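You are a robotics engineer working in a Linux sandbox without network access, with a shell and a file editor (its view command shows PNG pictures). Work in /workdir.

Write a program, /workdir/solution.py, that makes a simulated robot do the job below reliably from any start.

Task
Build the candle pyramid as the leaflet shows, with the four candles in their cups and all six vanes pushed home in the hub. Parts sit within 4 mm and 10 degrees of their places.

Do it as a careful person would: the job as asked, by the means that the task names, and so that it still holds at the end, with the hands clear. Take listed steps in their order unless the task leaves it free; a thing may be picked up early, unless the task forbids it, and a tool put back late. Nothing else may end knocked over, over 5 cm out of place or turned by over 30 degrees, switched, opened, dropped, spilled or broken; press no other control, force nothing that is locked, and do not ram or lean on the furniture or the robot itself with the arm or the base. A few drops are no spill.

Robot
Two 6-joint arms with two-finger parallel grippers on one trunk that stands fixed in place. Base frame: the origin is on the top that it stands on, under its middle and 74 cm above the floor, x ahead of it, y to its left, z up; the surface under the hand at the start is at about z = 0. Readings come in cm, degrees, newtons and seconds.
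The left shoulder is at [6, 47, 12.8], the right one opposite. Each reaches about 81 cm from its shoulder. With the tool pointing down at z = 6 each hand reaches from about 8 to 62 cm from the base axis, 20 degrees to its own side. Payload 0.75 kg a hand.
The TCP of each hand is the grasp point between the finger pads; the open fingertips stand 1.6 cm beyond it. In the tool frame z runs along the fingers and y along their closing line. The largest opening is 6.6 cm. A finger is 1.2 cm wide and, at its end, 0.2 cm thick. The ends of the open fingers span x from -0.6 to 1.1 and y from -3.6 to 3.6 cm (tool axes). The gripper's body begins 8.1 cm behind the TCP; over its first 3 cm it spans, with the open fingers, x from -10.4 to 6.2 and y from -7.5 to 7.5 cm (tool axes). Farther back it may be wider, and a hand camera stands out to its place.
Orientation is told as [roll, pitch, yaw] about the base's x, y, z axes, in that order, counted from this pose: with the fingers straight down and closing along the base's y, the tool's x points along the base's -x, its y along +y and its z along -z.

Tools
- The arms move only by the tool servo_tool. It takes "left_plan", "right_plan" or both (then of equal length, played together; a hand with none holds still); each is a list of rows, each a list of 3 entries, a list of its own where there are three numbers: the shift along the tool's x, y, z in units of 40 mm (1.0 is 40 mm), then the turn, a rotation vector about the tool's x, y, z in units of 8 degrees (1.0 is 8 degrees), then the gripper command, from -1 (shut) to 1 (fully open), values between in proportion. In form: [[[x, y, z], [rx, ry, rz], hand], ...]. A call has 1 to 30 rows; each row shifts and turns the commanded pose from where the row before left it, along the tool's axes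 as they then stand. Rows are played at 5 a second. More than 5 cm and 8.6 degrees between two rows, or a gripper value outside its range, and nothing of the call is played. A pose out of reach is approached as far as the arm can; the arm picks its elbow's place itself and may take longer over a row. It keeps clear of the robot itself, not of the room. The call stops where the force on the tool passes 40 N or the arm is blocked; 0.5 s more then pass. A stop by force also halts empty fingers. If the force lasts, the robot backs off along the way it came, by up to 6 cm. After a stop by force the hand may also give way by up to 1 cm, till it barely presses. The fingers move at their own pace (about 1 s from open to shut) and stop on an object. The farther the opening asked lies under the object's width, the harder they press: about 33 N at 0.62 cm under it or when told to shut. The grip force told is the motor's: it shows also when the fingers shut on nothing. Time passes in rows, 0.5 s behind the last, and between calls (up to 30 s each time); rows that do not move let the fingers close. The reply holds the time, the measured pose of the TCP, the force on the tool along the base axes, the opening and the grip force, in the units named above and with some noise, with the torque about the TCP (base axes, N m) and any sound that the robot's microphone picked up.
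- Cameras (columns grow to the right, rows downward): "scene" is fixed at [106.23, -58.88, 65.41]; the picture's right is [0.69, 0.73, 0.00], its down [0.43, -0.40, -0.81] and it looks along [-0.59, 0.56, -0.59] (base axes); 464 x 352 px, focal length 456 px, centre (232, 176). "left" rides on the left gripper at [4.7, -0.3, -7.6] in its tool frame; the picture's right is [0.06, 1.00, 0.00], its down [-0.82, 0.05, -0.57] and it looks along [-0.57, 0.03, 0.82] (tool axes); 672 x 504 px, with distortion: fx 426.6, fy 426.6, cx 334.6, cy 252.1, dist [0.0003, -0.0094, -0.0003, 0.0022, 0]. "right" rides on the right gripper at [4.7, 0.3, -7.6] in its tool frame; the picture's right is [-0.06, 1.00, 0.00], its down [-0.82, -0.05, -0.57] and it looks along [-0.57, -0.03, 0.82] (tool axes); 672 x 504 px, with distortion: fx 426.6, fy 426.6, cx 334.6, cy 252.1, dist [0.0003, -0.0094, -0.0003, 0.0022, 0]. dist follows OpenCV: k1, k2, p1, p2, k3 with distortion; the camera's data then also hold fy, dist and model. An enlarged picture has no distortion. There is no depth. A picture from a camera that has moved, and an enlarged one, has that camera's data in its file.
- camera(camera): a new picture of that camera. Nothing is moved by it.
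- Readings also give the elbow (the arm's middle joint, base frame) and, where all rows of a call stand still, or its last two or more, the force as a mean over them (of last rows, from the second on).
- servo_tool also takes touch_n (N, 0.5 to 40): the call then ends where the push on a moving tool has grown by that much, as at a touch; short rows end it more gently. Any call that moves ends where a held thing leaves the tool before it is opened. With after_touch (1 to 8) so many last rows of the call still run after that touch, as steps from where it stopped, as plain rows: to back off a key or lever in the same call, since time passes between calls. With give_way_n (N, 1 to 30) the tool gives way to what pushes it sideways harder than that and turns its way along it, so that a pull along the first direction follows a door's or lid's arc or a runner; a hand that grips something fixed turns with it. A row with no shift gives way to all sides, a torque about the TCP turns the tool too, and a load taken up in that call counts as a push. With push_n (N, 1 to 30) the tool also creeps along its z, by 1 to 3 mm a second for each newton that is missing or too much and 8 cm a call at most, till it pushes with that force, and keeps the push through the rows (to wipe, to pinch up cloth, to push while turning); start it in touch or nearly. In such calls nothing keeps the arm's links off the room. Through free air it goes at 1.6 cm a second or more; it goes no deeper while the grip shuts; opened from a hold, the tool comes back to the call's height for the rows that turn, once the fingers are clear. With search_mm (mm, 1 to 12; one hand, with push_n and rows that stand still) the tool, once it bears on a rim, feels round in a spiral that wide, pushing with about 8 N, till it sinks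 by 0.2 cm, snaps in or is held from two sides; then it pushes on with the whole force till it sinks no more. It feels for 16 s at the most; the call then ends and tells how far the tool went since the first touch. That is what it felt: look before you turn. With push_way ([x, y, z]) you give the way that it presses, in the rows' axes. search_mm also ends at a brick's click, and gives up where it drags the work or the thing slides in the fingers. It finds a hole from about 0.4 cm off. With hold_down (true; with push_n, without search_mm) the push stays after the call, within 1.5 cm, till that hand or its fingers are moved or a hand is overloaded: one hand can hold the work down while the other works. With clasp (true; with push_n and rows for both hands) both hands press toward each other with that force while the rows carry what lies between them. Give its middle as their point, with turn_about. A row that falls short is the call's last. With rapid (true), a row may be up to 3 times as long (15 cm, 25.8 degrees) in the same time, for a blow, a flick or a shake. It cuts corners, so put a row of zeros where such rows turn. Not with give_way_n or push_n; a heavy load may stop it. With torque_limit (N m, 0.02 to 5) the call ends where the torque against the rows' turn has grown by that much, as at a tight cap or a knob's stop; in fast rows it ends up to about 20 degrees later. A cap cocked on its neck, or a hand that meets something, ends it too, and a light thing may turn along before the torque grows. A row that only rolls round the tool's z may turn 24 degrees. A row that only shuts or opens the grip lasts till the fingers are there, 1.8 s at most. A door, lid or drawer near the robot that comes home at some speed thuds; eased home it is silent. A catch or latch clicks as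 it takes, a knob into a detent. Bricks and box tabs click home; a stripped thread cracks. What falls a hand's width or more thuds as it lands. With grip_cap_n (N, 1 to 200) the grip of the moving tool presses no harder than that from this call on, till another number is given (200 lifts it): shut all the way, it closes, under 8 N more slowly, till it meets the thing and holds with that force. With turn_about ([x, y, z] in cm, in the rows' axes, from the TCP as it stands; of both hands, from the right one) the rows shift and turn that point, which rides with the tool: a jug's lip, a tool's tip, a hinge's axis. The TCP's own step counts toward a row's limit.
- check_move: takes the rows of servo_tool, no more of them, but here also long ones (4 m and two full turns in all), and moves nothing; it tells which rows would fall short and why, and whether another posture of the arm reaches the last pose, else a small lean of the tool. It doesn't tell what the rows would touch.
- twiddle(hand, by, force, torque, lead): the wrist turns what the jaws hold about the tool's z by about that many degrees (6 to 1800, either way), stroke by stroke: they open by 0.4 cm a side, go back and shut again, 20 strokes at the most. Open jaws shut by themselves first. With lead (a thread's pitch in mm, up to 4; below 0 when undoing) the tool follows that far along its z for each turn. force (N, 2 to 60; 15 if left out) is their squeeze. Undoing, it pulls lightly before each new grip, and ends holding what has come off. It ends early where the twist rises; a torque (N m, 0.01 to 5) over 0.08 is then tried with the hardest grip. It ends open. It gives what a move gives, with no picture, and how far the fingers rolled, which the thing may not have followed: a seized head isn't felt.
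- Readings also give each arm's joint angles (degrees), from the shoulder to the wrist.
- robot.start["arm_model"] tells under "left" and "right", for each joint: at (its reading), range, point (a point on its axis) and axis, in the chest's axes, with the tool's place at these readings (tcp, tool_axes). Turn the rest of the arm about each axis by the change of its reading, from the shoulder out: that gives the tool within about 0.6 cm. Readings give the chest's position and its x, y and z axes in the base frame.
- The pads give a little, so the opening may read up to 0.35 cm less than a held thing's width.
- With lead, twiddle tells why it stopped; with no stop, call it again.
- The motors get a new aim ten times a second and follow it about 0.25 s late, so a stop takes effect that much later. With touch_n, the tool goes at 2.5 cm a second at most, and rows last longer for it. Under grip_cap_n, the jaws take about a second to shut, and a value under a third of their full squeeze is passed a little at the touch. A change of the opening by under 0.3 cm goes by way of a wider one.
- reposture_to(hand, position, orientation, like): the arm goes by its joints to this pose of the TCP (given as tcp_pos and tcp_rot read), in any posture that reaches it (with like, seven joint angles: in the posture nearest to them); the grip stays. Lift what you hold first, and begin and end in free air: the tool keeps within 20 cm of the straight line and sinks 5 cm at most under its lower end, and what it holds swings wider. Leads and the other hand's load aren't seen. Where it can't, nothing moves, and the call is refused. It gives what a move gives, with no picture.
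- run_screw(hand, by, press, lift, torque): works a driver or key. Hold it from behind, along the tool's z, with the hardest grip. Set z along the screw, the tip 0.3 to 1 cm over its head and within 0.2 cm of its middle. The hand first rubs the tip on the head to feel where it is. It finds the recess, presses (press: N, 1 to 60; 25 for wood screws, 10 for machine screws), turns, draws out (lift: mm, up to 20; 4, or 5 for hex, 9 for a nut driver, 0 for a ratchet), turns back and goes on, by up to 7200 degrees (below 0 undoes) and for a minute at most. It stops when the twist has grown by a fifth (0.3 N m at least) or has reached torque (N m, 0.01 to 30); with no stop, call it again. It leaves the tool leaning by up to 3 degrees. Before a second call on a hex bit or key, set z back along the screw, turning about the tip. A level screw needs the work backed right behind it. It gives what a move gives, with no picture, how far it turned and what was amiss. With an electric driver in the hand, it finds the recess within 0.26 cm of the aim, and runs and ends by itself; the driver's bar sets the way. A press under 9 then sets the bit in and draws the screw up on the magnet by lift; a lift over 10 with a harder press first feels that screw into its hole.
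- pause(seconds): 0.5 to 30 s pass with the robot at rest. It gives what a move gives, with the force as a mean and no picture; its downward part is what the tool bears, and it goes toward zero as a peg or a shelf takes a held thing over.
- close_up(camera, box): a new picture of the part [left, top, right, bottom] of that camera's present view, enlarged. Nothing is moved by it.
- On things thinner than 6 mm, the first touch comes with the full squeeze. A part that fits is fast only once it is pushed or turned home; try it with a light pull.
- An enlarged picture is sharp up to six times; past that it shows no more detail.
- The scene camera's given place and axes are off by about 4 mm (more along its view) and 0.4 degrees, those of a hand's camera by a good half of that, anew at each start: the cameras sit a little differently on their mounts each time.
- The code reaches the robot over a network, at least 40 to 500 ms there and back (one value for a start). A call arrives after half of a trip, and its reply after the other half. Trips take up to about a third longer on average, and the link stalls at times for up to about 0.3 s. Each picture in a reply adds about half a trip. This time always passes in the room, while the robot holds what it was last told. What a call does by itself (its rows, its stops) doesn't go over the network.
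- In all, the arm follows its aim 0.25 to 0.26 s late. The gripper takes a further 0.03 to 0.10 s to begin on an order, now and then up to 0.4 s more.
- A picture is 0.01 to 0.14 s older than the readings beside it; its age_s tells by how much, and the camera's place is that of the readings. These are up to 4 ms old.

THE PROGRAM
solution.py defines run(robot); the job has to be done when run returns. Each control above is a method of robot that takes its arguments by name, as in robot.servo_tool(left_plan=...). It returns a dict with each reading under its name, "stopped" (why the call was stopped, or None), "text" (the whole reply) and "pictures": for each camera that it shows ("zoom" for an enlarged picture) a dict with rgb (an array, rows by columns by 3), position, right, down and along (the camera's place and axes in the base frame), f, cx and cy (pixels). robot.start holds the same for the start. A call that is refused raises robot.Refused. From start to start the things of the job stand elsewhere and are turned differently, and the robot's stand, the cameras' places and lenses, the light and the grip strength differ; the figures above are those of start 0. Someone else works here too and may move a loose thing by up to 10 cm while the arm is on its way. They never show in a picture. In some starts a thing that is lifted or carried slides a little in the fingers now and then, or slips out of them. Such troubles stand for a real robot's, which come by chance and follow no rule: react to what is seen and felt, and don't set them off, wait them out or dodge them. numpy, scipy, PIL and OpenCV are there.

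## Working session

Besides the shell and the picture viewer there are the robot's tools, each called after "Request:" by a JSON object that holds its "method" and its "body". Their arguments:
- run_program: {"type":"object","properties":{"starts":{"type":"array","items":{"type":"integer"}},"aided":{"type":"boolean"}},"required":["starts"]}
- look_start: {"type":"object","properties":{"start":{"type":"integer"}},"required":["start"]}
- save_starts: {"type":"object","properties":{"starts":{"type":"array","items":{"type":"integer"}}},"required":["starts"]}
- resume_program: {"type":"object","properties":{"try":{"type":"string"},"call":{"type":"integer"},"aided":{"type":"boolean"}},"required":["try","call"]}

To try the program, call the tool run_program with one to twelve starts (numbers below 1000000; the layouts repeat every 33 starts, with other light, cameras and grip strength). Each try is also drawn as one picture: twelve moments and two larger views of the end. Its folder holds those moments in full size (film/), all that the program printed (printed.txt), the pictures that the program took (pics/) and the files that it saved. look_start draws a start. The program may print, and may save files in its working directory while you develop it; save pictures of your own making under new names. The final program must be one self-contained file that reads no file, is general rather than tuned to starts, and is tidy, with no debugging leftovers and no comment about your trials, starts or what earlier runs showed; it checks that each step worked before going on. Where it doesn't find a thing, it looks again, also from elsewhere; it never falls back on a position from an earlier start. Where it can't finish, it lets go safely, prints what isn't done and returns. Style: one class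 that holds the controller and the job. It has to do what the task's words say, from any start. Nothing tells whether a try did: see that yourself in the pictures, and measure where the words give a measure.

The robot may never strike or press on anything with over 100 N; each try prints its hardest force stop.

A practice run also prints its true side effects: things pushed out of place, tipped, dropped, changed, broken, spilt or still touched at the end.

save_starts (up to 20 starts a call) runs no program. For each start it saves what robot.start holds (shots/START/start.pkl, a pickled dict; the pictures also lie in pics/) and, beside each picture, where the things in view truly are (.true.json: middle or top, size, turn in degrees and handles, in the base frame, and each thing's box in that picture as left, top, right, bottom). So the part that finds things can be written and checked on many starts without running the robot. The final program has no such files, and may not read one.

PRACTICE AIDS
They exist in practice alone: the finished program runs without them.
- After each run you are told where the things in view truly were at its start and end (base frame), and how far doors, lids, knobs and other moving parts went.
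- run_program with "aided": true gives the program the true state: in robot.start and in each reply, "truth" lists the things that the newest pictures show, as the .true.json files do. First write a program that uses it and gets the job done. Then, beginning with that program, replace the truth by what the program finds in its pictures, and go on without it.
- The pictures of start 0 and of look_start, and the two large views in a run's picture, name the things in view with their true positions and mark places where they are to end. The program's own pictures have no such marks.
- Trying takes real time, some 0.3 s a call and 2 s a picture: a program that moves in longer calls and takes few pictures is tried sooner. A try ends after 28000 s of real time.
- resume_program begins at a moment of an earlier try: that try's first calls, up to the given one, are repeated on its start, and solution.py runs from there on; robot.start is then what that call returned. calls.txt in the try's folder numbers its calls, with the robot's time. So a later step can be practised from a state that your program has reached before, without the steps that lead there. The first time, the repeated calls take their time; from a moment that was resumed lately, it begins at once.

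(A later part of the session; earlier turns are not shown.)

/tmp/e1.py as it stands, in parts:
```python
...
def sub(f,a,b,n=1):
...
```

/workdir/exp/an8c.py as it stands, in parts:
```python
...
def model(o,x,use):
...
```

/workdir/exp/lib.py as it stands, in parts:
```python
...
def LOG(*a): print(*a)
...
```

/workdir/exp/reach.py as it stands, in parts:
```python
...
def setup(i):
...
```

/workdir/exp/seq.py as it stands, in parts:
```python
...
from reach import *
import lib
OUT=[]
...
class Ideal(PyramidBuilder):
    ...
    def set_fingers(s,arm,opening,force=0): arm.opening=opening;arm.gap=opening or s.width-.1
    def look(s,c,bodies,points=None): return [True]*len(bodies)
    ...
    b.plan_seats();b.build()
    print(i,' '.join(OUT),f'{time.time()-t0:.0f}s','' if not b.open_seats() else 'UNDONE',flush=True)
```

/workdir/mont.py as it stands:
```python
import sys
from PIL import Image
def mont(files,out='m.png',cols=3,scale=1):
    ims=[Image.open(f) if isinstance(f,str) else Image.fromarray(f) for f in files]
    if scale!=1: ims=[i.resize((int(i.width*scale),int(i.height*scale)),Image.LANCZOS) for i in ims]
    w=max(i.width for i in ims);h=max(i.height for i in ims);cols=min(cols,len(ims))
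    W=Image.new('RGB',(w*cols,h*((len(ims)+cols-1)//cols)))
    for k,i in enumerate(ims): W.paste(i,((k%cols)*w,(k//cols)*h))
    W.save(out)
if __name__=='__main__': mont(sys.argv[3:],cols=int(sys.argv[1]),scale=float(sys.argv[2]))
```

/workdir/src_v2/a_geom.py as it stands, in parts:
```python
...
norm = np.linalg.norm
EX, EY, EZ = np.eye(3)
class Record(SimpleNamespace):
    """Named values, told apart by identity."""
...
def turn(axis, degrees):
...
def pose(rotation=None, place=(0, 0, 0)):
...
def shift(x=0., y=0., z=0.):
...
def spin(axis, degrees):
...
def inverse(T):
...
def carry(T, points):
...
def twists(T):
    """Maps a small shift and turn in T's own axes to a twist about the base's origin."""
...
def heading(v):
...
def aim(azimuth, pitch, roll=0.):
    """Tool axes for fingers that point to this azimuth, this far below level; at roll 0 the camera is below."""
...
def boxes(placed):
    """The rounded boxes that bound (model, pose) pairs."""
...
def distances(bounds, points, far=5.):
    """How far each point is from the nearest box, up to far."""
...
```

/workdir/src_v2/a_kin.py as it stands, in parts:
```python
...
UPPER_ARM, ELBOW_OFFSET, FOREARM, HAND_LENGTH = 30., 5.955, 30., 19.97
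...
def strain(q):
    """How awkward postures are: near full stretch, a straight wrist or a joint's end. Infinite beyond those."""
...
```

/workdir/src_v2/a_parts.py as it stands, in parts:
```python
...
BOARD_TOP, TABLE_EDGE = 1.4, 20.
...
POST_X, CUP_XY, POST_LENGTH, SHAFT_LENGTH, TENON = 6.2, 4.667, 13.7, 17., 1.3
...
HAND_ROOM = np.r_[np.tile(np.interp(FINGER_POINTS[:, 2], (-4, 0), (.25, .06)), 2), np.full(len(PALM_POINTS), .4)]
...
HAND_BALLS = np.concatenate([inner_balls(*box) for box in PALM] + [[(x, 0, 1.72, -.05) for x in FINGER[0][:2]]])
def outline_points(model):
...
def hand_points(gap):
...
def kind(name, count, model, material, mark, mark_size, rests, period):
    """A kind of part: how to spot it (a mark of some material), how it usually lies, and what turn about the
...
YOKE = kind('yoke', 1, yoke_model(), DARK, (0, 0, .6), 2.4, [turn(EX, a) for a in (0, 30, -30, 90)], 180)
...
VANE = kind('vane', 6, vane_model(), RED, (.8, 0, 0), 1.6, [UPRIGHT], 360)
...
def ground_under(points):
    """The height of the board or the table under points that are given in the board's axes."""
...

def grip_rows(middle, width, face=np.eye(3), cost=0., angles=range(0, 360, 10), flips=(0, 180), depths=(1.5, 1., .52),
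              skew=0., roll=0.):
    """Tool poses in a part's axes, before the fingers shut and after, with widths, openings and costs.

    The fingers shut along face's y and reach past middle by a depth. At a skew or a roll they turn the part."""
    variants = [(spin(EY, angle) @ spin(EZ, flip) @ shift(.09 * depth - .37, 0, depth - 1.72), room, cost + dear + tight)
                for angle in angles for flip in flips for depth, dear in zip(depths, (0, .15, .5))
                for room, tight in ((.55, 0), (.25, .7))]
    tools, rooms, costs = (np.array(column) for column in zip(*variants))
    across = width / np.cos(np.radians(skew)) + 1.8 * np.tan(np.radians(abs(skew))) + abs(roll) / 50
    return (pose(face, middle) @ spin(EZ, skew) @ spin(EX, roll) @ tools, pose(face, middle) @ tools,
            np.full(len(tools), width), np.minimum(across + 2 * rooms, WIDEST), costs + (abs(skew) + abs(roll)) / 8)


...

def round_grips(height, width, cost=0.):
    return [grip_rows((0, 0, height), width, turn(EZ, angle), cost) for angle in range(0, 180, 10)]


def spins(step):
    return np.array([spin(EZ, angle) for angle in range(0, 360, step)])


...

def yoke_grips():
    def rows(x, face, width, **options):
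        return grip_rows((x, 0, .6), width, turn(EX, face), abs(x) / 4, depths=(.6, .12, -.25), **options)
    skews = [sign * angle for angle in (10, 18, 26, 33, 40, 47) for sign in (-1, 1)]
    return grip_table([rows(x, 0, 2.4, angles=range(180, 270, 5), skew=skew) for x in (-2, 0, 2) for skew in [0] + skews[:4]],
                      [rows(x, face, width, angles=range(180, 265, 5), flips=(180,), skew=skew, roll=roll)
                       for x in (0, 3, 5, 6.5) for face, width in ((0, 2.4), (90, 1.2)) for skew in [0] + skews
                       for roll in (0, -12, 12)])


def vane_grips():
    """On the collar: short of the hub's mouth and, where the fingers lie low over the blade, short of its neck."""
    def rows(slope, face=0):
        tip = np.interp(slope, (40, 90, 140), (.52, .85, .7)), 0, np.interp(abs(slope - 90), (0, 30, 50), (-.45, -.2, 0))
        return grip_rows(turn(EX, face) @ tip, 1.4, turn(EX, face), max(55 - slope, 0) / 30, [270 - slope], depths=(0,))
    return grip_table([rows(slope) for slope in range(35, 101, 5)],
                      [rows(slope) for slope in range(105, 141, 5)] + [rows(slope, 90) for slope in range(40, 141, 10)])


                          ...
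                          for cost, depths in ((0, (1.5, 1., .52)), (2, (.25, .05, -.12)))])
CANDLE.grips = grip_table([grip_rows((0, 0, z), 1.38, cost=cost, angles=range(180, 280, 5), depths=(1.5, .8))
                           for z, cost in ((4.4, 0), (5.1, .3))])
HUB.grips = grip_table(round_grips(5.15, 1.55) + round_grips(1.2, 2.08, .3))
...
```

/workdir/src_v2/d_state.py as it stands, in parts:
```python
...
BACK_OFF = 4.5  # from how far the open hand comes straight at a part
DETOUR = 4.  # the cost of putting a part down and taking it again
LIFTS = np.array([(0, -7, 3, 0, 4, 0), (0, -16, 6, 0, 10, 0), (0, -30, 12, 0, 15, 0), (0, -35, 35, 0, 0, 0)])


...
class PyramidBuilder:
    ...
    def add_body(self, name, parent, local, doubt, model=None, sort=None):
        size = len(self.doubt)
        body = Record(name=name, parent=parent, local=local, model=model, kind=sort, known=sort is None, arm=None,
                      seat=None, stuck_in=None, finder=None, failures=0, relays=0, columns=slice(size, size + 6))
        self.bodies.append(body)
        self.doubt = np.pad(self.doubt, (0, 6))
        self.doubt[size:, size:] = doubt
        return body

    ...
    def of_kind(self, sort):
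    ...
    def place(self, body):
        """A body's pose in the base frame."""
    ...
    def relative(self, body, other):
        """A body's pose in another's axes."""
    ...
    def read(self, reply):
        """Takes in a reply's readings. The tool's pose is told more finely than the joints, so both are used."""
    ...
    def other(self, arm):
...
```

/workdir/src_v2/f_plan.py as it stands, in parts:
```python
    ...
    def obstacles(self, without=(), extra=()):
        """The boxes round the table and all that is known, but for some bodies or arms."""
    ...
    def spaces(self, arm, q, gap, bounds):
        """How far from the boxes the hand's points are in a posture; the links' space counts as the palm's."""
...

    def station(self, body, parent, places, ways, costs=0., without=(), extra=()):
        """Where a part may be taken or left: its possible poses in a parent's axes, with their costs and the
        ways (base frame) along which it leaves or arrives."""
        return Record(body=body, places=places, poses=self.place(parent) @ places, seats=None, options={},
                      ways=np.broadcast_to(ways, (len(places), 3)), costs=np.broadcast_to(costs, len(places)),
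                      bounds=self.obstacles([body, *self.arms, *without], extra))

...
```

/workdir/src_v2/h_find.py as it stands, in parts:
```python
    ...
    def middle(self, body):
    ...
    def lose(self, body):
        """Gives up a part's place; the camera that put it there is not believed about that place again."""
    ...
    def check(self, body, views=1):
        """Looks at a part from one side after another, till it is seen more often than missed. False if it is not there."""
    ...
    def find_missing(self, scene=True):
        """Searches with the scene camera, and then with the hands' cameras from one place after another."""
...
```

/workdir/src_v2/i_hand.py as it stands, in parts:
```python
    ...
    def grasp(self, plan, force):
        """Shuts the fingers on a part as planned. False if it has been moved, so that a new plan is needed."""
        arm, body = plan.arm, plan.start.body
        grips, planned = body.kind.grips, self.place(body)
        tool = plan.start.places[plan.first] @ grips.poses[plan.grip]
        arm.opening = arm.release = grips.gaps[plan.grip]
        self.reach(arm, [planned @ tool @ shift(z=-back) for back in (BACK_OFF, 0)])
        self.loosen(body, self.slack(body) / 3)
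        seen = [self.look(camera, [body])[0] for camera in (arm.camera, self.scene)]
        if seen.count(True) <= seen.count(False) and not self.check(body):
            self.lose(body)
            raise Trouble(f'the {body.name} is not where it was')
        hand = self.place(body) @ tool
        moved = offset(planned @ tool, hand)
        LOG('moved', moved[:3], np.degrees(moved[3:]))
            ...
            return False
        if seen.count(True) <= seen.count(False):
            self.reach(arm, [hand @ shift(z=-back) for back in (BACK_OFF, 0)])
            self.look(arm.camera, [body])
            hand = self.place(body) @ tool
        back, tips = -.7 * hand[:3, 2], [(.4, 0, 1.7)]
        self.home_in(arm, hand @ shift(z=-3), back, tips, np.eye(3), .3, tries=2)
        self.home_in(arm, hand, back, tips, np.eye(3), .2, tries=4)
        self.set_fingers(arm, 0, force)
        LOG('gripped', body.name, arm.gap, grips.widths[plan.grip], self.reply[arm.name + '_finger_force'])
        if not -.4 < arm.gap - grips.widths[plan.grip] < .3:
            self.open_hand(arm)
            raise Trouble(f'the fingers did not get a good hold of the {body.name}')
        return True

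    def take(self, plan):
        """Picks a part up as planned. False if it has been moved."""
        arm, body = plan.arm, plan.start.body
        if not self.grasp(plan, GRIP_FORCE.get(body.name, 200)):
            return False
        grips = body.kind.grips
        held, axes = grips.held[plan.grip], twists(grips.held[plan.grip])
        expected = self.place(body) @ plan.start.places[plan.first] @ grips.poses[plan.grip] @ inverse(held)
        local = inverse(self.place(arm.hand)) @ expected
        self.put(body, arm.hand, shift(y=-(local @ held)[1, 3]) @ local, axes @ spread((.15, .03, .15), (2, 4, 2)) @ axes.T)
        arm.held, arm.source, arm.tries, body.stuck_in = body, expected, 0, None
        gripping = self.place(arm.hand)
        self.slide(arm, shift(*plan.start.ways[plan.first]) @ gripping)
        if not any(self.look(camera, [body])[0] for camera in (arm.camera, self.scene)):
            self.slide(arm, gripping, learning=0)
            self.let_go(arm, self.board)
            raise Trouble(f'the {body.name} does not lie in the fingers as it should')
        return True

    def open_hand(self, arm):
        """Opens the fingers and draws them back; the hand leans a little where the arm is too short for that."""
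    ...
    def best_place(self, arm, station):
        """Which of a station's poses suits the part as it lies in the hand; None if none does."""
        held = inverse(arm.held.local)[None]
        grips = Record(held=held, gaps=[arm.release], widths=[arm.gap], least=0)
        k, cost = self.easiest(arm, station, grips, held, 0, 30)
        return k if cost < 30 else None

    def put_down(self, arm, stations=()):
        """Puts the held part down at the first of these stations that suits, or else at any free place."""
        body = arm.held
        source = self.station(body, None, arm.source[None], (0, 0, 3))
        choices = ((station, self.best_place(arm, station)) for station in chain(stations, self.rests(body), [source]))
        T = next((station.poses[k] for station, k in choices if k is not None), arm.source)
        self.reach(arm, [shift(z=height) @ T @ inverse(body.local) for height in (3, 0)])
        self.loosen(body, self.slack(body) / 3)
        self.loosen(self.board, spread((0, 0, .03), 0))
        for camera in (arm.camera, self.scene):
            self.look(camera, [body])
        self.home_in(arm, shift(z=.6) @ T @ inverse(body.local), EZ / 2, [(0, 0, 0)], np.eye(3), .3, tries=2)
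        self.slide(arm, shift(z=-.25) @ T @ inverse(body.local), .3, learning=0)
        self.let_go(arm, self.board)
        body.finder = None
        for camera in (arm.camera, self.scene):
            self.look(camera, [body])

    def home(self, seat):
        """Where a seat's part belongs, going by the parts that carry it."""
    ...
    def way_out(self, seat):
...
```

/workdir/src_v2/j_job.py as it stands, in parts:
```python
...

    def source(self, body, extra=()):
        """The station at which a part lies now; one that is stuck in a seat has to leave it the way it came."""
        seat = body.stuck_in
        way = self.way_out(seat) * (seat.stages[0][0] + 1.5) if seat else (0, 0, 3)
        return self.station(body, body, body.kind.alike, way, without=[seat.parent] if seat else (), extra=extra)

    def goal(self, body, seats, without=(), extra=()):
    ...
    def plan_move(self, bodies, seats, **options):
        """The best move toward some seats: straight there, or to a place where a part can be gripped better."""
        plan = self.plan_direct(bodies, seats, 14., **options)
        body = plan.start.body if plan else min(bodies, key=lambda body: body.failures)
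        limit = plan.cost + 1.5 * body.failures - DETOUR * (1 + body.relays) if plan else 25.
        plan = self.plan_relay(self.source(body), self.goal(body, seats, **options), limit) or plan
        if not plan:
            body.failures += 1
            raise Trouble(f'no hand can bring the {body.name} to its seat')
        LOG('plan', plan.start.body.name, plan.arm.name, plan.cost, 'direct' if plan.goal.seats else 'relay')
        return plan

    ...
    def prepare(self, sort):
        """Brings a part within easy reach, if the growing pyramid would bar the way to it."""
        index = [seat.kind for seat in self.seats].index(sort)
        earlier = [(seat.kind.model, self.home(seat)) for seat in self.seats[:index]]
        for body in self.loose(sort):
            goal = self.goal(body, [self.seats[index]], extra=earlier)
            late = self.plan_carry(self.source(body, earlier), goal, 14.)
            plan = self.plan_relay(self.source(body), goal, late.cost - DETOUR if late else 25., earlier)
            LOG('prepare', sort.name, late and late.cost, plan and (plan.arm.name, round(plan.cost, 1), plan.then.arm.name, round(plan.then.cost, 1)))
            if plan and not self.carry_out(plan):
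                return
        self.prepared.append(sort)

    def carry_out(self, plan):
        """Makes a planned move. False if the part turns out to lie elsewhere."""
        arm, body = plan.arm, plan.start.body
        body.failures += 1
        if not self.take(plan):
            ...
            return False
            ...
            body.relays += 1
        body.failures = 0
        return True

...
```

```bash
cd /workdir; ls exp/; grep -h -A4 "^VARIANT" exp/run3*.py exp/stripf.py 2>/dev/null | cut -c1-400; sed -n 186,247p src/a_geom.py; sed -n 52,72p src/a_kin.py; cat exp/reach.py | head -30; cat build.sh
```

```text
P.json
_all.py
an8.py
an8b.py
an8c.py
an8d.py
an8e.py
an8f.py
an9.py
base.py
base2.py
c_shim.py
cal.pkl
chk1.py
ck.py
col.py
col2.py
conv.py
d3.py
dev.py
dims.py
dims2.py
e1.py
e2.py
e3.py
e4.py
fing.pkl
fing.py
lay.py
lib.py
mis.py
mos.py
obs.pkl
off1.py
off2.py
pl.py
pm.py
reach.py
rect.py
run1.py
run2.py
run3.py
run3_body.py
scenecal.pkl
seq.py
stats.py
stripf.py
t.py
t1.py
t2.py
t3.py
t4.py
t5.py
v1.py
VARIANT = {24: [(pinches, 52, .6, 200)], 57: [(pinches, 48, .8, 12)], 5: [(pinches, 56, .6, 200)], 30: [(pinches, 52, .6, 12)]}
    return solid


def shape(solids, dots=260):
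    """Joins solids into a model: edges to fit, coloured dots on its skin, slices that hide things."""
    quads, normals, areas = (np.concatenate([s.faces[k] for s in solids]) for k in range(3))
    materials = np.concatenate([np.full(len(s.faces[2]), s.material) for s in solids])
    share = areas * (materials != UNSEEN) * np.where(np.isin(materials, (RED, GREEN)), 3, 1)
    random = np.random.default_rng(0)
    pick = np.searchsorted(np.cumsum(share), (np.arange(dots) + .5) / dots * share.sum())
    a, b = random.uniform(.12, .88, (2, dots, 1))
    q = quads[pick]
    slices = [np.array(column) for column in zip(*[piece for s in solids for piece in s.slices])]
    corners = np.concatenate([s.corners for s in solids])
    middle = (corners.min(0) + corners.max(0)) / 2
    frames, sizes = (np.array(column) for column in zip(*[b for s in solids if s.material != UNSEEN for b in s.boxes]))
    return Record(edges=np.concatenate([s.edges for s in solids]), sharp=np.concatenate([s.sharp for s in solids]),
                  edge_material=np.concatenate([np.full(len(s.edges), s.material) for s in solids]),
                  dots=(q[:, 0] * (1 - a) + q[:, 1] * a) * (1 - b * b) + (q[:, 3] * (1 - a) + q[:, 2] * a) * b * b,
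                  dot_normals=normals[pick], dot_material=materials[pick], corners=corners,
                  planes=slices[0], levels=slices[1], centres=slices[2], radii=slices[3],
                  box_frames=frames, box_sizes=sizes, middle=middle, radius=norm(corners - middle, axis=1).max())


def joined(placed):
    """One model to fit, made of (model, pose) pairs."""
    def both(points, normals):
        return [np.concatenate([carry(T, points(m)) for m, T in placed]),
                np.concatenate([normals(m) @ T[:3, :3].T for m, T in placed])]
    model = gather_slices(placed, everything=True)
    model.edges = np.concatenate(both(lambda m: m.edges[:, :2], lambda m: m.edges[:, 2:]), 1)
    model.dots, model.dot_normals = both(lambda m: m.dots, lambda m: m.dot_normals)
    for name in ('sharp', 'edge_material', 'dot_material'):
        setattr(model, name, np.concatenate([getattr(m, name) for m, _ in placed]))
    model.corners = np.concatenate([carry(T, m.corners) for m, T in placed])
    model.middle = model.corners.mean(0)
    model.radius = norm(model.corners - model.middle, axis=1).max()
    return model


def boxes(placed):
    """The rounded boxes that bound (model, pose) pairs."""
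    frames = np.concatenate([m.box_frames @ inverse(T) for m, T in placed])
    sizes = np.concatenate([m.box_sizes for m, _ in placed])
    middles = -np.einsum('nji,nj->ni', frames[:, :3, :3], frames[:, :3, 3])
    halves = np.einsum('nji,nj->ni', np.abs(frames[:, :3, :3]), sizes[:, :3] + sizes[:, 3:] * (1, 1, 0))
    return Record(frames=frames, sizes=sizes, lows=middles - halves, highs=middles + halves)


def box_distances(frames, sizes, points):
    """How far each point is from each rounded box; below zero inside it."""
    local = np.abs(frames[:, :3, :3] @ points.T + frames[:, :3, 3:]) - sizes[:, :3, None]
    x, y, z = local[:, 0], local[:, 1], local[:, 2]
    flat = np.sqrt(np.maximum(x, 0) ** 2 + np.maximum(y, 0) ** 2) + np.minimum(np.maximum(x, y), 0) - sizes[:, 3:]
    return np.sqrt(np.maximum(flat, 0) ** 2 + np.maximum(z, 0) ** 2) + np.minimum(np.maximum(flat, z), 0)


def distances(bounds, points, far=5.):
    """How far each point is from the nearest box, up to far."""
    low, high = points.min(0) - far, points.max(0) + far
    near = ((bounds.lows < high) & (bounds.highs > low)).all(1)
    return box_distances(bounds.frames[near], bounds.sizes[near], points).min(0, initial=far)
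    roll, twist = np.arctan2(side[..., 2], under[..., 2]), np.arctan2(along[..., 1], -along[..., 0])
    return np.degrees(np.stack([waist, lift, elbow, roll, np.arccos(np.clip(along[..., 2], -1, 1)), twist], -1))


def strain(q):
    """How awkward postures are: near full stretch, a straight wrist or a joint's end. Infinite beyond those."""
    room = np.minimum(q - JOINT_LOW, JOINT_HIGH - q)
    cost = (np.maximum(1 - room / JOINT_COMFORT, 0) ** 2).sum(-1) * 3 + (q[..., 3] / 90) ** 2 + (q[..., 5] / 250) ** 2
    return np.where((room > 0).all(-1), cost, np.inf)


def lag(q, way):
    """How far joints that have moved this way rest from their commands: below for weight, behind for friction."""
    lever = np.sin(np.radians(q[1] + 11)) * np.eye(6)[1]
    return SAG + .88 * lever - way * (FRICTION + .3 * lever)


def travel(change):
    """About how far the hand's parts go with a change of the joints."""
    return norm(np.radians(change) * (60, 60, 45, 16, 22, 12))

from lib import *
from tr import truth
os.chdir('/workdir')
class R: pass
def setup(i):
    r=R();r.start=pickle.load(open(f'shots/{i}/start.pkl','rb'));b=PyramidBuilder(r);T=truth(i)
    by=[t for t in T if 'candle' in t['name']][0]['yaw']-90;by=wrap(by,180)
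    S=np.array([t for t in T if 'shaft' in t['name']][0]['centre'])
    b.board.local=shift(S[0],S[1])@spin(EZ,by)@shift(4.15,27.1);B=inverse(b.board.local)
    b.stand.local=shift(b.board.local[0,3]-21,b.board.local[1,3]*0)
    for sort in KINDS:
        ps=[]
        if sort.name in STORES: ps=STORES[sort.name]
        else:
            for t in T:
                if NAME.get(t['name'])==sort.name:
                    c=np.array(t['centre'],float)
                    Rm=turn(EZ,t['yaw']+90) if sort is VANE else turn(EZ,t['yaw'])@turn(EX,t['tilt'])
                    P=B@pose(Rm,c-Rm@sort.model.middle);low=carry(P,sort.model.corners);P[2,3]+=max(0,(ground_under(low)-low[:,2]).max())
                    ps.append(P)
        for p,P in zip(b.missing(sort),ps): b.put(p,b.board,P,PLAY)
    return b

if __name__=='__main__':
  only=os.environ.get('K')
  for i in map(int,sys.argv[1:]):
    b=setup(i);F=b.parts[0];out=f'{i:2d} ';t0=time.time()
    seats=[(TURNTABLE,shift(z=2.6),2.5)]+[(POST,shift(x,0,1.7),3) for x in(-POST_X,POST_X)]+[(YOKE,shift(z=14.1),3),(SHAFT,shift(z=1.7),15)]+[(CANDLE,shift(x,y,1.7),3) for x,y in CUPS]+[(HUB,shift(z=16.5),4)]
    used=[]
    for sort,seat,h in seats:
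#!/bin/bash
# build.sh RUNFILE : dev build
cd /workdir; (echo "import os; os.environ['OPENBLAS_NUM_THREADS']='1'"; cat src/[a-y]_*.py exp/dev.py $1) > solution.py; python3 -m py_compile solution.py && echo built
```

```bash
cd /workdir; for f in runs/029_start{24,57,30}/log.txt; do echo $f; grep -h "opt \|YOKE" $f | cut -c1-150; done; cp -r src src_v2
```

```text
runs/029_start24/log.txt
[13 12s] shaft adopt False 0.82
[13 12s] candle adopt False 0.79
[20 40s] YOKE start [18.11  9.24  0.61] yaw 89.0 tilt 0 gaps 6.61 6.6
[27 51s] YOKE pressed [18.11  9.23  0.61] yaw 89.0 tilt 0 gaps 0.0 6.6
[29 53s] YOKE drag1 [18.31  9.14  0.71] yaw 84.0 tilt 3 gaps 0.0 6.6
[33 55s] YOKE left [18.31  9.14  0.61] yaw 84.0 tilt 0 gaps 0.0 6.6
[49 88s] opt 40 40.0 4.38 0.77 0.77
[55 97s] YOKE open [18.3   9.12  0.61] yaw 84.0 tilt 0 gaps 4.39 6.6
[58 99s] YOKE shut [ 27.23 -35.22 -73.39] yaw -35.0 tilt 1 gaps 0.01 6.6
[61 101s] YOKE lifted [ 27.23 -35.22 -73.39] yaw -35.0 tilt 0 gaps 0.01 6.6
runs/029_start57/log.txt
[16 13s] shaft adopt False 0.8
[16 13s] candle adopt False 0.83
[16 13s] candle adopt False 0.81
[16 13s] candle adopt False 0.82
[16 13s] hub adopt False 0.82
[23 40s] YOKE start [18.33  8.37  0.61] yaw 89.0 tilt 0 gaps 6.61 6.59
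[34 54s] YOKE pressed [18.19  8.38  0.62] yaw 89.0 tilt 0 gaps 0.01 6.59
[36 56s] YOKE drag1 [18.6   8.18  0.62] yaw 87.0 tilt 3 gaps 0.01 6.59
[40 57s] YOKE left [18.6   8.18  0.62] yaw 87.0 tilt 0 gaps 0.01 6.59
[58 90s] opt 38 38.0 4.34 0.78 0.78
[66 100s] YOKE open [18.79  8.17  0.62] yaw 90.0 tilt 0 gaps 4.3 6.59
[69 101s] YOKE shut [21.49  8.19  0.42] yaw 123.0 tilt 6 gaps 2.35 6.59
[72 103s] YOKE lifted [21.39  8.29  3.12] yaw 123.0 tilt 6 gaps 2.35 6.59
runs/029_start30/log.txt
[16 12s] shaft adopt False 0.7
[16 12s] candle adopt False 0.82
[16 12s] candle adopt False 0.82
[16 12s] candle adopt False 0.79
[16 12s] candle adopt False 0.82
[16 12s] yoke adopt True 0.8
[16 12s] hub adopt True 0.77
[23 40s] YOKE start [17.11  2.74  1.51] yaw 95.0 tilt 29 gaps 6.59 6.59
[27 54s] opt 16 21.9 3.8 1.44 0.92
[31 62s] YOKE open [19.5   3.15  0.91] yaw 108.0 tilt 19 gaps 3.78 6.59
[34 64s] YOKE shut [19.9   3.06  1.01] yaw 116.0 tilt 11 gaps 2.3 6.59
[37 66s] YOKE lifted [20.    3.16  4.11] yaw 117.0 tilt 11 gaps 2.3 6.59
```

```bash
cd /workdir; cat /tmp/e1.py; cat > /tmp/e2.py <<'EOF'
exec(open('/tmp/e1.py').read())
import re
s=open('/workdir/src/a_parts.py').read()
a=s.index('def grip_rows('); b=s.index('def spins(')
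s=s[:a]+'''def grip_rows(middle, width, face=np.eye(3), cost=0., angles=range(0, 360, 10), flips=(0, 180), depths=(1.5, 1., .52)):
    """Grips that shut along face's y and reach past middle by a depth, as rows for grip_table."""
    return [(pose(face, middle) @ spin(EY, angle) @ spin(EZ, flip) @ shift(.09 * depth - .37, 0, depth - 1.72),
             (*middle, 1), width, width + 2 * room, cost + dear + tight, False)
            for angle in angles for flip in flips for depth, dear in zip(depths, (0, .15, .5))
            for room, tight in ((.55, 0), (.25, .7))]


def grip_table(seating, others=()):
    """Grips that are firm enough to seat a part, and others that only serve to move it. Each has the tool's pose and
    the gripped point in the part's axes, the width there, the opening before, a cost, and whether it hooks into a hole."""
    columns = map(np.array, zip(*chain(*seating, *others)))
    grips = Record(**dict(zip(('poses', 'middles', 'widths', 'gaps', 'costs', 'hooks'), columns)), least=1)
    grips.seats = np.arange(len(grips.poses)) < sum(map(len, seating))
    return grips


def round_grips(height, width, cost=0.):
    return [grip_rows((0, 0, height), width, turn(EZ, angle), cost) for angle in range(0, 180, 10)]


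'''+s[b:]
a=s.index('def yoke_grips('); b=s.index('def vane_grips(')
s=s[:a]+'''def yoke_grips():
    """Across its width or its thickness; or between an end and the hole there, with a finger's corner in the hole."""
    def rows(x, face, width, **options):
        return grip_rows((x, 0, .6), width, turn(EX, face), abs(x) / 4, range(180, 270, 5), depths=(.6, .12, -.25), **options)

    def hook(side, pitch):
        corner = 7.3, side * np.interp(pitch, (25, 50), (.3, 0)), np.interp(pitch, (25, 50), (.68, .58))
        tool = pose(aim(90 * side, pitch), corner) @ shift(-.85, 0, -1.72)
        return tool, (POST_X, 0, 1.2, 1), 1.05, 1.9, 3.5 + max(40 - pitch, pitch - 50, 0) / 8, True

    return grip_table([rows(x, 0, 2.4) for x in (-2, 0, 2)],
                      [rows(x, face, width, flips=(180,)) for x in (0, 3, 5, 6.5) for face, width in ((0, 2.4), (90, 1.2))]
                      + [[hook(side, pitch) for side in (-1, 1) for pitch in range(24, 66, 2)]])


'''+s[b:]
open('/workdir/src/a_parts.py','w').write(s)
sub('a_parts','''CANDLE.grips = grip_table([grip_rows((0, 0, z), 1.38, cost=cost, angles=range(180, 280, 5), depths=(1.5, .8))
                           for z, cost in ((4.4, 0), (5.1, .3))])''','''CANDLE.grips = grip_table([grip_rows((0, 0, z), 1.38, cost=cost, angles=range(180, 280, 5), depths=depths)
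                           for z, cost, depths in ((4.4, 0, (1.5, .8)), (5.1, .3, (1.5, .8)), (4.4, 3, (.3, .1)))],
                          [grip_rows((0, 0, 3), 1.38, cost=3, angles=range(240, 330, 10), flips=(180,), depths=(.3, .1))])''')
sub('d_state','DETOUR = 4.  # the cost of putting a part down and taking it again\n','DETOUR = 4.  # the cost of putting a part down and taking it again\nSKEWS = [0] + [sign * angle for angle in (10, 18, 26, 33, 40, 47) for sign in (-1, 1)]  # of the fingers to a part\n')
sub('d_state','failures=0, relays=0, columns=slice(size, size + 6))','failures=0, relays=0, shunned=[],\n                      columns=slice(size, size + 6))')

s=open('/workdir/src/f_plan.py').read()
a=s.index('    def station(')
s=s[:a]+'''    def station(self, body, parent, places, ways, costs=0., without=(), extra=(), skews=(0,)):
        """Where a part may be taken or left: its possible poses in a parent's axes, with their costs and the
        ways (base frame) along which it leaves or arrives. Fingers that come at a skew turn it as they shut."""
        places, skews = np.repeat(places, len(skews), 0), np.tile(skews, len(places))
        poses = self.place(parent) @ places
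        return Record(body=body, places=places, poses=poses, seats=None, options={},
                      skews=skews, skewed=np.array([spin(EZ, skew) for skew in skews]) @ poses,
                      ways=np.broadcast_to(ways, (len(places), 3)), costs=np.zeros(len(places)) + costs,
                      bounds=self.obstacles([body, *self.arms, *without], extra))

    def roughly_clear(self, hands, bounds):
        """Which of many hand poses are worth a closer check."""
        clear = np.ones(len(hands), bool)
        for *middle, radius in HAND_BALLS[::-1]:
            points = hands[clear, :3, :3] @ middle + hands[clear, :3, 3]
            clear[clear] = distances(bounds, points, radius + .1) > radius if len(points) else False
        return clear

    def options(self, arm, station, grips):
        """The costs of having the hand at each grip of a part at each pose of a station, room aside."""
        if (arm, id(grips)) not in station.options:
            costs = np.full((len(station.poses), len(grips.poses)), np.inf, np.float32)
            for ks, gs in np.array_split(np.indices(costs.shape).reshape(2, -1), costs.size // 40000 + 1, 1):
                hands = hand_for(station, ks, grips, gs)
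                wrists = hands[:, :3] @ (0, 0, -HAND_LENGTH, 1)
                keep = (norm(wrists - arm.shoulder, axis=1) < 62) & (wrists[:, 2] > 4)
                keep[keep] = np.isfinite(strain(self.postures(arm, hands[keep])))
                keep[keep] = self.roughly_clear(hands[keep], station.bounds)
                ks, gs, hands = ks[keep], gs[keep], hands[keep]
                stops = hands, hands @ shift(z=-BACK_OFF), hands.copy()
                stops[2][:, :3, 3] += station.ways[ks]
                postures = np.array([self.postures(arm, T) for T in stops])
                strains, smooth = strain(postures), np.abs(postures - postures[0]).max((0, 2), initial=0) < 65
                failed = sum(norm((hands - T) * (2, 2, 2, 1), axis=(1, 2)) < 1.2 for T in station.body.shunned)
                costs[ks, gs] = np.where(smooth, (strains.max(0) + strains[0]) / 2 + 1.5 * failed, np.inf) + station.costs[ks]
            station.options[arm, id(grips)] = Record(costs=costs, checked=set(), grips=grips)
        return station.options[arm, id(grips)]

    def cramp(self, arm, station, k, grips, grip):
        """The cost of what little room a hand has that comes to a part at one pose of a station and goes its way."""
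        hand, gap = hand_for(station, k, grips, grip), opening_for(station, k, grips, grip)
        own, way, ease = boxes([(station.body.model, station.poses[k])]), station.ways[k], np.inf
        for back in (0, 1.2, 2.6, BACK_OFF):
            T = hand @ shift(z=-back)
            if not grips.hooks[grip]:
                ease = min(ease, 2 * (distances(own, carry(T, hand_points(gap)), 2) / HAND_ROOM).min())
            if ease < grips.least:
                return np.inf
            ease = min(ease, (self.spaces(arm, self.postures(arm, T), gap, station.bounds) / HAND_ROOM).min())
        for part in np.linspace(1, 0, int(norm(way) / 2) + 2, endpoint=False):
            if ease < grips.least:
                return np.inf
            q = self.postures(arm, shift(*way * part) @ hand)
            ease = min(ease, (self.spaces(arm, q, grips.widths[grip], station.bounds) / HAND_ROOM).min())
        if station.skews[k]:
            points = carry(hand @ inverse(grips.poses[grip]), outline_points(station.body.model))
            points[:, 2] = np.maximum(points[:, 2], BOARD_TOP + .6)
            ease = min(ease, distances(station.bounds, points).min() * 8)
        return 4 * max(1 - ease / 4.5, 0) ** 2 if ease >= grips.least else np.inf

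    def easiest(self, arm, station, grips, grip, limit):
        """The cheapest of a station's poses for a grip, with its cost; the room is checked only as far as needed."""
        options = self.options(arm, station, grips)
        costs = options.costs[:, grip]
        while True:
            k = costs.argmin()
            if costs[k] >= limit or (k, grip) in options.checked:
                return k, float(costs[k])
            costs[k] += self.cramp(arm, station, k, grips, grip)
            options.checked.add((k, grip))

    def plan_carry(self, start, goal, limit):
        """The best way for one hand to bring a part from one station to another, if one costs less than limit."""
        grips, plan = start.body.kind.grips, None
        for arm in self.arms:
            takes = self.options(arm, start, grips).costs.min(0) + grips.costs
            if takes.min() >= limit:
                continue
            puts = self.options(arm, goal, grips).costs.min(0) + np.where(grips.seats | (not goal.seats), 0, np.inf)
            for grip in np.argsort(takes + puts):
                if takes[grip] + puts[grip] >= limit:
                    break
                i, take = self.easiest(arm, start, grips, grip, limit - puts[grip] - grips.costs[grip])
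                take += grips.costs[grip]
                if take + puts[grip] < limit:
                    k, put = self.easiest(arm, goal, grips, grip, limit - take)
                    if take + put < limit:
                        limit = take + put
                        plan = Record(arm=arm, start=start, first=i, goal=goal, last=k, grip=grip, cost=limit)
        return plan

    def rests(self, body, extra=(), as_it_lies=False):
        """Stations on the board where a part can be put down for the time being, those for both hands first.

        It is to lie as such parts usually do, or also as it does now. The yoke may be left to fall flat."""
        sort, board, found, given = body.kind, self.place(self.board), [], []
        bounds = boxes([(other.model, self.relative(other, self.board)) for other in self.parts + [self.stand]
                        if other.known and other is not body])
        turns = [turn(EZ, yaw) @ sort.rests[0] for yaw in range(0, sort.period if sort is VANE else min(sort.period, 180), 30)]
        if as_it_lies and (body.local @ sort.alike)[:, 2, :3].dot(sort.rests[0][2]).max() < .9:
            turns += [turn(EZ, yaw) @ body.local[:3, :3] for yaw in range(0, 360, 30)]
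        for way, R in enumerate(turns):
            outline = carry(lying(sort.model, R), outline_points(sort.model))
            for x, y in product(np.arange(-14, 13, 1.5), np.arange(-16, 37, 1.5)):
                points = outline + (x, y, 0)
                room = distances(bounds, points).min()
                if room > .8 and (np.abs(points[:, :2] - (0, 11)) < (15.5, 28)).all():
                    far = max(norm(carry(board, (x, y, 0)) - arm.shoulder) for arm in self.arms)
                    found.append((max(far - 66, 0) + 1.5 * (5 - room) + 4 * max(1.8 - room, 0), way, x, y))
        leans = (0, 50, -50) if sort is YOKE else (0,)
        for _, way, x, y in sorted(found):
            if all(way != other or norm((x - a, y - b)) > 2.5 for other, a, b in given):
                given.append((way, x, y))
                places = [shift(x, y) @ lying(sort.model, turns[way] @ turn(EX, lean)) @ sort.alike for lean in leans]
                costs = np.repeat(np.abs(leans) / 8, len(sort.alike))
                yield self.station(body, self.board, np.concatenate(places), (0, 0, 3), costs, extra=extra)

    def plan_relay(self, start, rests, goals, limit):
        """The move that brings a part to a rest with a better grip for some goal, if both moves cost less than limit."""
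        plan = None
        for count, rest in enumerate(rests):
            if limit < 1.5 or count > np.interp(limit, (3, 5, 10, 22, 25), (4, 25, 120, 160, 500)):
                break
            first = self.plan_carry(start, rest, limit)
            for goal in goals if first else ():
                second = self.plan_carry(rest, goal, limit - first.cost)
                if second:
                    plan, plan.then, limit = first, second, first.cost + second.cost - .3
        return plan

    def plan_detour(self, body, goal, extra=()):
        """The first of up to three moves that bring a part to a goal from wherever and however it lies."""
        start = self.source(body, skews=SKEWS)
        onward = (rest for rest in islice(self.rests(body, extra), 200) if self.plan_carry(rest, goal, 10.))
        return self.plan_relay(start, self.rests(body, extra, True), [goal, *islice(onward, 10)], 25.)
'''
open('/workdir/src/f_plan.py','w').write(s)

sub('a_parts','''def grip_rows(middle''','''def lying(model, R):
    """The pose of a thing that is turned by R and rests on the board's middle."""
    return pose(R, (0, 0, BOARD_TOP + ((model.middle - model.corners) @ R[2]).max()) - R @ model.middle)


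def grip_rows(middle''')
sub('a_parts','''def round_grips(''','''def hand_for(station, k, grips, grip):
    """The hand's pose for a grip of a part at a station's k-th pose, or for many such pairs."""
    hands = station.skewed[k] @ grips.poses[grip]
    hands[..., 3:] += (station.poses[k] - station.skewed[k]) @ grips.middles[grip, :, None]
    return hands


def opening_for(station, k, grips, grip):
    skew = np.radians(abs(station.skews[k]))
    return grips.gaps[grip] + grips.widths[grip] * (1 / np.cos(skew) - 1) + (.3 if grips.hooks[grip] else 1.8) * np.tan(skew)


def round_grips(''')

sub('i_hand','''        grips, planned = body.kind.grips, self.place(body)
        tool = plan.start.places[plan.first] @ grips.poses[plan.grip]
        arm.opening = arm.release = grips.gaps[plan.grip]
''','''        grips, planned = body.kind.grips, self.place(body)
        tool = plan.tool = inverse(planned) @ hand_for(plan.start, plan.first, grips, plan.grip)
        arm.opening = arm.release = opening_for(plan.start, plan.first, grips, plan.grip)
''')
sub('i_hand','''        self.set_fingers(arm, 0, force)
        LOG('gripped', body.name, arm.gap, grips.widths[plan.grip], self.reply[arm.name + '_finger_force'])
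        if not -.4 < arm.gap - grips.widths[plan.grip] < .3:
            self.open_hand(arm)
''','''        if abs(plan.start.skews[plan.first]) > 20:
            self.set_fingers(arm, 0, 6)
        self.set_fingers(arm, 0, force)
        LOG('gripped', body.name, arm.gap, grips.widths[plan.grip], self.reply[arm.name + '_finger_force'], plan.start.skews[plan.first])
        if not -.4 < arm.gap - grips.widths[plan.grip] < .3:
            body.shunned.append(hand)
            self.open_hand(arm)
''')
sub('i_hand','''        grips = body.kind.grips
        held, axes = grips.held[plan.grip], twists(grips.held[plan.grip])
        expected = self.place(body) @ plan.start.places[plan.first] @ grips.poses[plan.grip] @ inverse(held)
''','''        held = body.kind.grips.poses[plan.grip]
        expected, axes = self.place(body) @ plan.tool @ inverse(held), twists(held)
''')
sub('i_hand','''        held = inverse(arm.held.local)[None]
        grips = Record(held=held, gaps=[arm.release], widths=[arm.gap], least=0)
        k, cost = self.easiest(arm, station, grips, held, 0, 30)
''','''        grips = grip_table([[(inverse(arm.held.local), (0, 0, 0, 1), arm.gap, arm.release, 0, True)]])
        grips.least = 0
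        k, cost = self.easiest(arm, station, grips, 0, 30)
''')
sub('i_hand','chain(stations, self.rests(body), [source]))','chain(stations, islice(self.rests(body), 200), [source]))')
sub('i_hand','''        body.finder = None
        for camera in (arm.camera, self.scene):
            self.look(camera, [body])
''','''        body.finder = None
        if True not in [self.look(camera, [body])[0] for camera in (arm.camera, self.scene)] and not self.check(body):
            self.lose(body)
            self.find_missing()
''')
sub('j_job','''    def source(self, body, extra=()):
        """The station at which a part lies now; one that is stuck in a seat has to leave it the way it came."""
        seat = body.stuck_in
        way = self.way_out(seat) * (seat.stages[0][0] + 1.5) if seat else (0, 0, 3)
        return self.station(body, body, body.kind.alike, way, without=[seat.parent] if seat else (), extra=extra)
''','''    def source(self, body, extra=(), skews=(0,)):
        """The station at which a part lies now; one that is stuck in a seat has to leave it the way it came."""
        seat = body.stuck_in
        if seat:
            way = self.way_out(seat) * (seat.stages[0][0] + 1.5)
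            return self.station(body, body, body.kind.alike, way, without=[seat.parent], extra=extra)
        station = self.station(body, body, body.kind.alike, (0, 0, 3), extra=extra, skews=SKEWS if body.kind is YOKE else skews)
        station.costs = np.abs(station.skews) / (8 if ground_under(carry(body.local, body.model.middle)) else 4)
        return station
''')
sub('j_job','''        plan = self.plan_relay(self.source(body), self.goal(body, seats, **options), limit) or plan
''','''        goal = self.goal(body, seats, **options)
        plan = self.plan_relay(self.source(body), self.rests(body), [goal], limit) or plan or self.plan_detour(body, goal)
''')
sub('j_job','''            plan = self.plan_relay(self.source(body), goal, late.cost - DETOUR if late else 25., earlier)
''','''            limit = late.cost - DETOUR * (1 + body.relays) if late else 22.
            plan = self.plan_relay(self.source(body), self.rests(body, earlier), [goal], limit)
            plan = plan if plan or late else self.plan_detour(body, goal, earlier)
''')
sub('j_job','''            if plan and not self.carry_out(plan):
                return
''','''            if plan and body.relays < 3 and body.failures < 4:
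                return self.carry_out(plan)
''')
sub('j_job','body.relays) if plan else 25.','body.relays) if plan else 22.')
sub('j_job','''        body.failures = 0
''','''        body.failures, body.shunned = 0, []
''')
EOF
python3 /tmp/e2.py && sed -i "s/if b.kind is YOKE: x+=.*/x+=(f'k{p.start.skews[p.first]}' if p.start.skews[p.first] else '')+'h'*int(b.kind.grips.hooks[p.grip])+('!' if not p.goal.seats and p.goal.costs[p.last]>.1 else '')/" exp/seq.py && cat exp/lib.py && cd exp && timeout 500 python3 seq.py 24 2>&1 | tail
```

```text
import re
def sub(f,a,b,n=1):
    s=open(f).read(); assert s.count(a)>=1,(f,a); open(f,'w').write(s.replace(a,b,n))Traceback (most recent call last):
  File "/tmp/e2.py", line 45, in <module>
    sub('a_parts','''CANDLE.grips = grip_table([grip_rows((0, 0, z), 1.38, cost=cost, angles=range(180, 280, 5), depths=(1.5, .8))
    ~~~^^^^^^^^^^^^^^^^^^^^^^^^^^^^^^^^^^^^^^^^^^^^^^^^^^^^^^^^^^^^^^^^^^^^^^^^^^^^^^^^^^^^^^^^^^^^^^^^^^^^^^^^^^^^^^^^^^^^^^^^^^^
                               for z, cost in ((4.4, 0), (5.1, .3))])''','''CANDLE.grips = grip_table([grip_rows((0, 0, z), 1.38, cost=cost, angles=range(180, 280, 5), depths=depths)
                               ^^^^^^^^^^^^^^^^^^^^^^^^^^^^^^^^^^^^^^^^^^^^^^^^^^^^^^^^^^^^^^^^^^^^^^^^^^^^^^^^^^^^^^^^^^^^^^^^^^^^^^^^^^^^^^^^^^^^^^^^^^^^^^^^^^^^^^^^^^^^^^^^^^^^^^^
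                               for z, cost, depths in ((4.4, 0, (1.5, .8)), (5.1, .3, (1.5, .8)), (4.4, 3, (.3, .1)))],
                               ^^^^^^^^^^^^^^^^^^^^^^^^^^^^^^^^^^^^^^^^^^^^^^^^^^^^^^^^^^^^^^^^^^^^^^^^^^^^^^^^^^^^^^^^
                              [grip_rows((0, 0, 3), 1.38, cost=3, angles=range(240, 330, 10), flips=(180,), depths=(.3, .1))])''')
                              ^^^^^^^^^^^^^^^^^^^^^^^^^^^^^^^^^^^^^^^^^^^^^^^^^^^^^^^^^^^^^^^^^^^^^^^^^^^^^^^^^^^^^^^^^^^^^^^^^^^^
  File "<string>", line 3, in sub
FileNotFoundError: [Errno 2] No such file or directory: 'a_parts'
```

```bash
cd /workdir; cat > /tmp/e1.py <<'EOF'
import re
def sub(f,a,b,n=1):
    f = f if '/' in f else f'/workdir/src/{f}.py'
    s=open(f).read(); assert s.count(a)>=1,(f,a); open(f,'w').write(s.replace(a,b,n))
EOF
cp /tmp/e1.py exp/edit.py; cp src_v2/*.py src/; python3 /tmp/e2.py && sed -i "s/if b.kind is YOKE: x+=.*/x+=(f'k{p.start.skews[p.first]}' if p.start.skews[p.first] else '')+'h'*int(b.kind.grips.hooks[p.grip])+('!' if not p.goal.seats and p.goal.costs[p.last]>.1 else '')/" exp/seq.py && cat exp/lib.py && cd exp && timeout 500 python3 seq.py 24 2>&1 | tail
```

```text
import glob,sys,pickle,time,os
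os.environ['OPENBLAS_NUM_THREADS']='1'
sys.path.insert(0,'/workdir')
def LOG(*a): print(*a)
def LOG_STEP(b): pass
exec(compile(''.join(open(f).read() for f in sorted(glob.glob('/workdir/src/[a-y]_*.py'))),'/workdir/exp/_all.py','exec'))
open('/workdir/exp/_all.py','w').write(''.join(open(f).read() for f in sorted(glob.glob('/workdir/src/[a-y]_*.py'))))
np.set_printoptions(precision=2,suppress=True,linewidth=200)
from mont import mont
def draw(view,placed,scale=1,slices=None,color=(0,255,255)):
    im=cv2.resize(view.rgb,None,fx=scale,fy=scale,interpolation=cv2.INTER_CUBIC)
    sl=slices or gather_slices(placed)
    for m,T in placed:
        e=edge_points(view,m,T,sl,1500,4/scale)
        if e is None: continue
        for u,o in zip(project(view,carry(T,e.local)),e.outline):
            u=(u+.5)*scale-.5;im[min(int(round(u[1])),im.shape[0]-1),min(int(round(u[0])),im.shape[1]-1)]=color if o else (255,0,255)
    return im
NAME={'pyramid foot':'foot','tree turntable':'turntable','turned post':'post','pyramid yoke':'yoke','brass shaft':'shaft','small beeswax candle':'candle','vane hub':'hub','pyramid vane':'vane'}
24 yoL4>h tuR3 poR5* poR2 yoL2 shR4 caL3 caR0> caL0 caR1 caR0 huR2 vaL0 -60 vaL0 -60 vaL0 -60 vaL0 -60 vaL1 -50 vaL1 47s 
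```

```bash
cd /workdir/exp; (timeout 570 /usr/bin/time -f %MkB python3 seq.py 1 5 30 8 > /tmp/s1.txt 2>&1 &); timeout 570 /usr/bin/time -f %MkB python3 seq.py 27 28 2 14 > /tmp/s2.txt 2>&1; sleep 5; cat /tmp/s1.txt /tmp/s2.txt | cut -c1-400
```

```text
timeout: failed to run command ‘/usr/bin/time’: No such file or directory
timeout: failed to run command ‘/usr/bin/time’: No such file or directory
```

```bash
cd /workdir/exp; sed -i "s/f'{time.time()-t0:.0f}s',/f'{time.time()-t0:.0f}s {resource.getrusage(0).ru_maxrss>>10}MB',/; s/^import lib/import lib,resource/" seq.py; (timeout 570 python3 seq.py 1 5 30 8 > /tmp/s1.txt 2>&1 &); timeout 570 python3 seq.py 27 28 2 14 > /tmp/s2.txt 2>&1; sleep 5; cat /tmp/s1.txt /tmp/s2.txt | cut -c1-400
```

```text
1 yoR12>h! yoL4>h tuR2* poR5* poR2 yoL1 shR3 caL3 caR1 caR0> caL0 caR0 huR1 vaL0 vaL0 -70 vaL0 -70 vaL0 vaL2 -70 vaL1 55s 132MB 
5 yoL5>h tuR1 poR2 poR2 yoL1 shR3 caL4 caR3 caR2 caR0 huL1 vaL0 vaL0 vaL2 -70 vaL1 -70 vaL1 -60 vaL1 59s 138MB 
30 yoL14>k-10h tuR0 poR2 poR2 yoL1 shR3 caL2 caR3 caR2 caR0 huR1 vaL0 vaL0 vaL3 +70 vaL0 +70 vaL0 +70 vaL1 54s 140MB 
8 huR2> tuR0 poR2 poR2 yoR4k-18 shR3 caR1> caL2 caR0 caR1 caR0 huL1 vaL0 +60 vaL0 +60 vaL0 +60 vaL0 +60 vaL0 +70 vaL1 72s 150MB 
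27 tuR2 poR2 poR3 yoR0 shR3 caR1> caL2 caR0 caR3> caL3 caR0 huR1 vaL0 +60 vaL0 +60 vaL0 +70 vaL0 vaL2 +70 vaL3 91s 146MB 
```

```bash
cd /workdir/exp; cat /tmp/s2.txt | cut -c1-300; ps aux | grep seq.py | head -3; cat t2.py | head -30; cat > t6.py <<'EOF'
from reach import *
for i in (1,28,30):
    b=setup(i);y=b.of_kind(YOKE)[0];print(i,carry(y.local,y.model.middle),y.local[:3,0],y.local[:3,2],b.middle(y),b.middle(b.foot),heading(b.place(b.foot)[:3,0]))
EOF
python3 t6.py
```

```text
27 tuR2 poR2 poR3 yoR0 shR3 caR1> caL2 caR0 caR3> caL3 caR0 huR1 vaL0 +60 vaL0 +60 vaL0 +70 vaL0 vaL2 +70 vaL3 91s 146MB 
agent     8158  0.0  0.0   4320  2640 ?        S    01:14   0:00 grep seq.py
from reach import *
def top(b,name,marks=()):
    S=8;im=np.full((60*S,110*S,3),255,np.uint8)
    def px(p): return np.c_[(55-p[:,1])*S,(82-p[:,0])*S].astype(np.int32)
    for m,T in [(shape([block((-20,20),(-55,55),(0,.1),PALE)]),b.board.local)]+b.solids(b.arms):
        cv2.polylines(im,[cv2.convexHull(px(carry(T,m.corners)))],True,(0,0,0),1)
    cv2.putText(im,name,(5,20),0,.7,(255,0,0),2);return im
if __name__=='__main__':
    mont([top(setup(i),str(i)) for i in (28,8,27,24)],'/workdir/m.png',2,.8)
1 [ 18.75 -20.     1.2 ] [ 0.03 -1.    0.  ] [-1.   -0.03  0.  ] [ 70.5 -15.4   1.2] [51.7  5.3  2.9] 6.000000000000001
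28 [11.04 12.54  2.  ] [-1.    0.07  0.  ] [0. 0. 1.] [67.2 12.2  2. ] [52.6 -6.4  2.9] -110.0
30 [17.55  2.4   1.79] [-0.09  1.    0.  ] [0.48 0.04 0.87] [69.1   7.6   1.79] [48.4  5.1  2.9] 90.0
```

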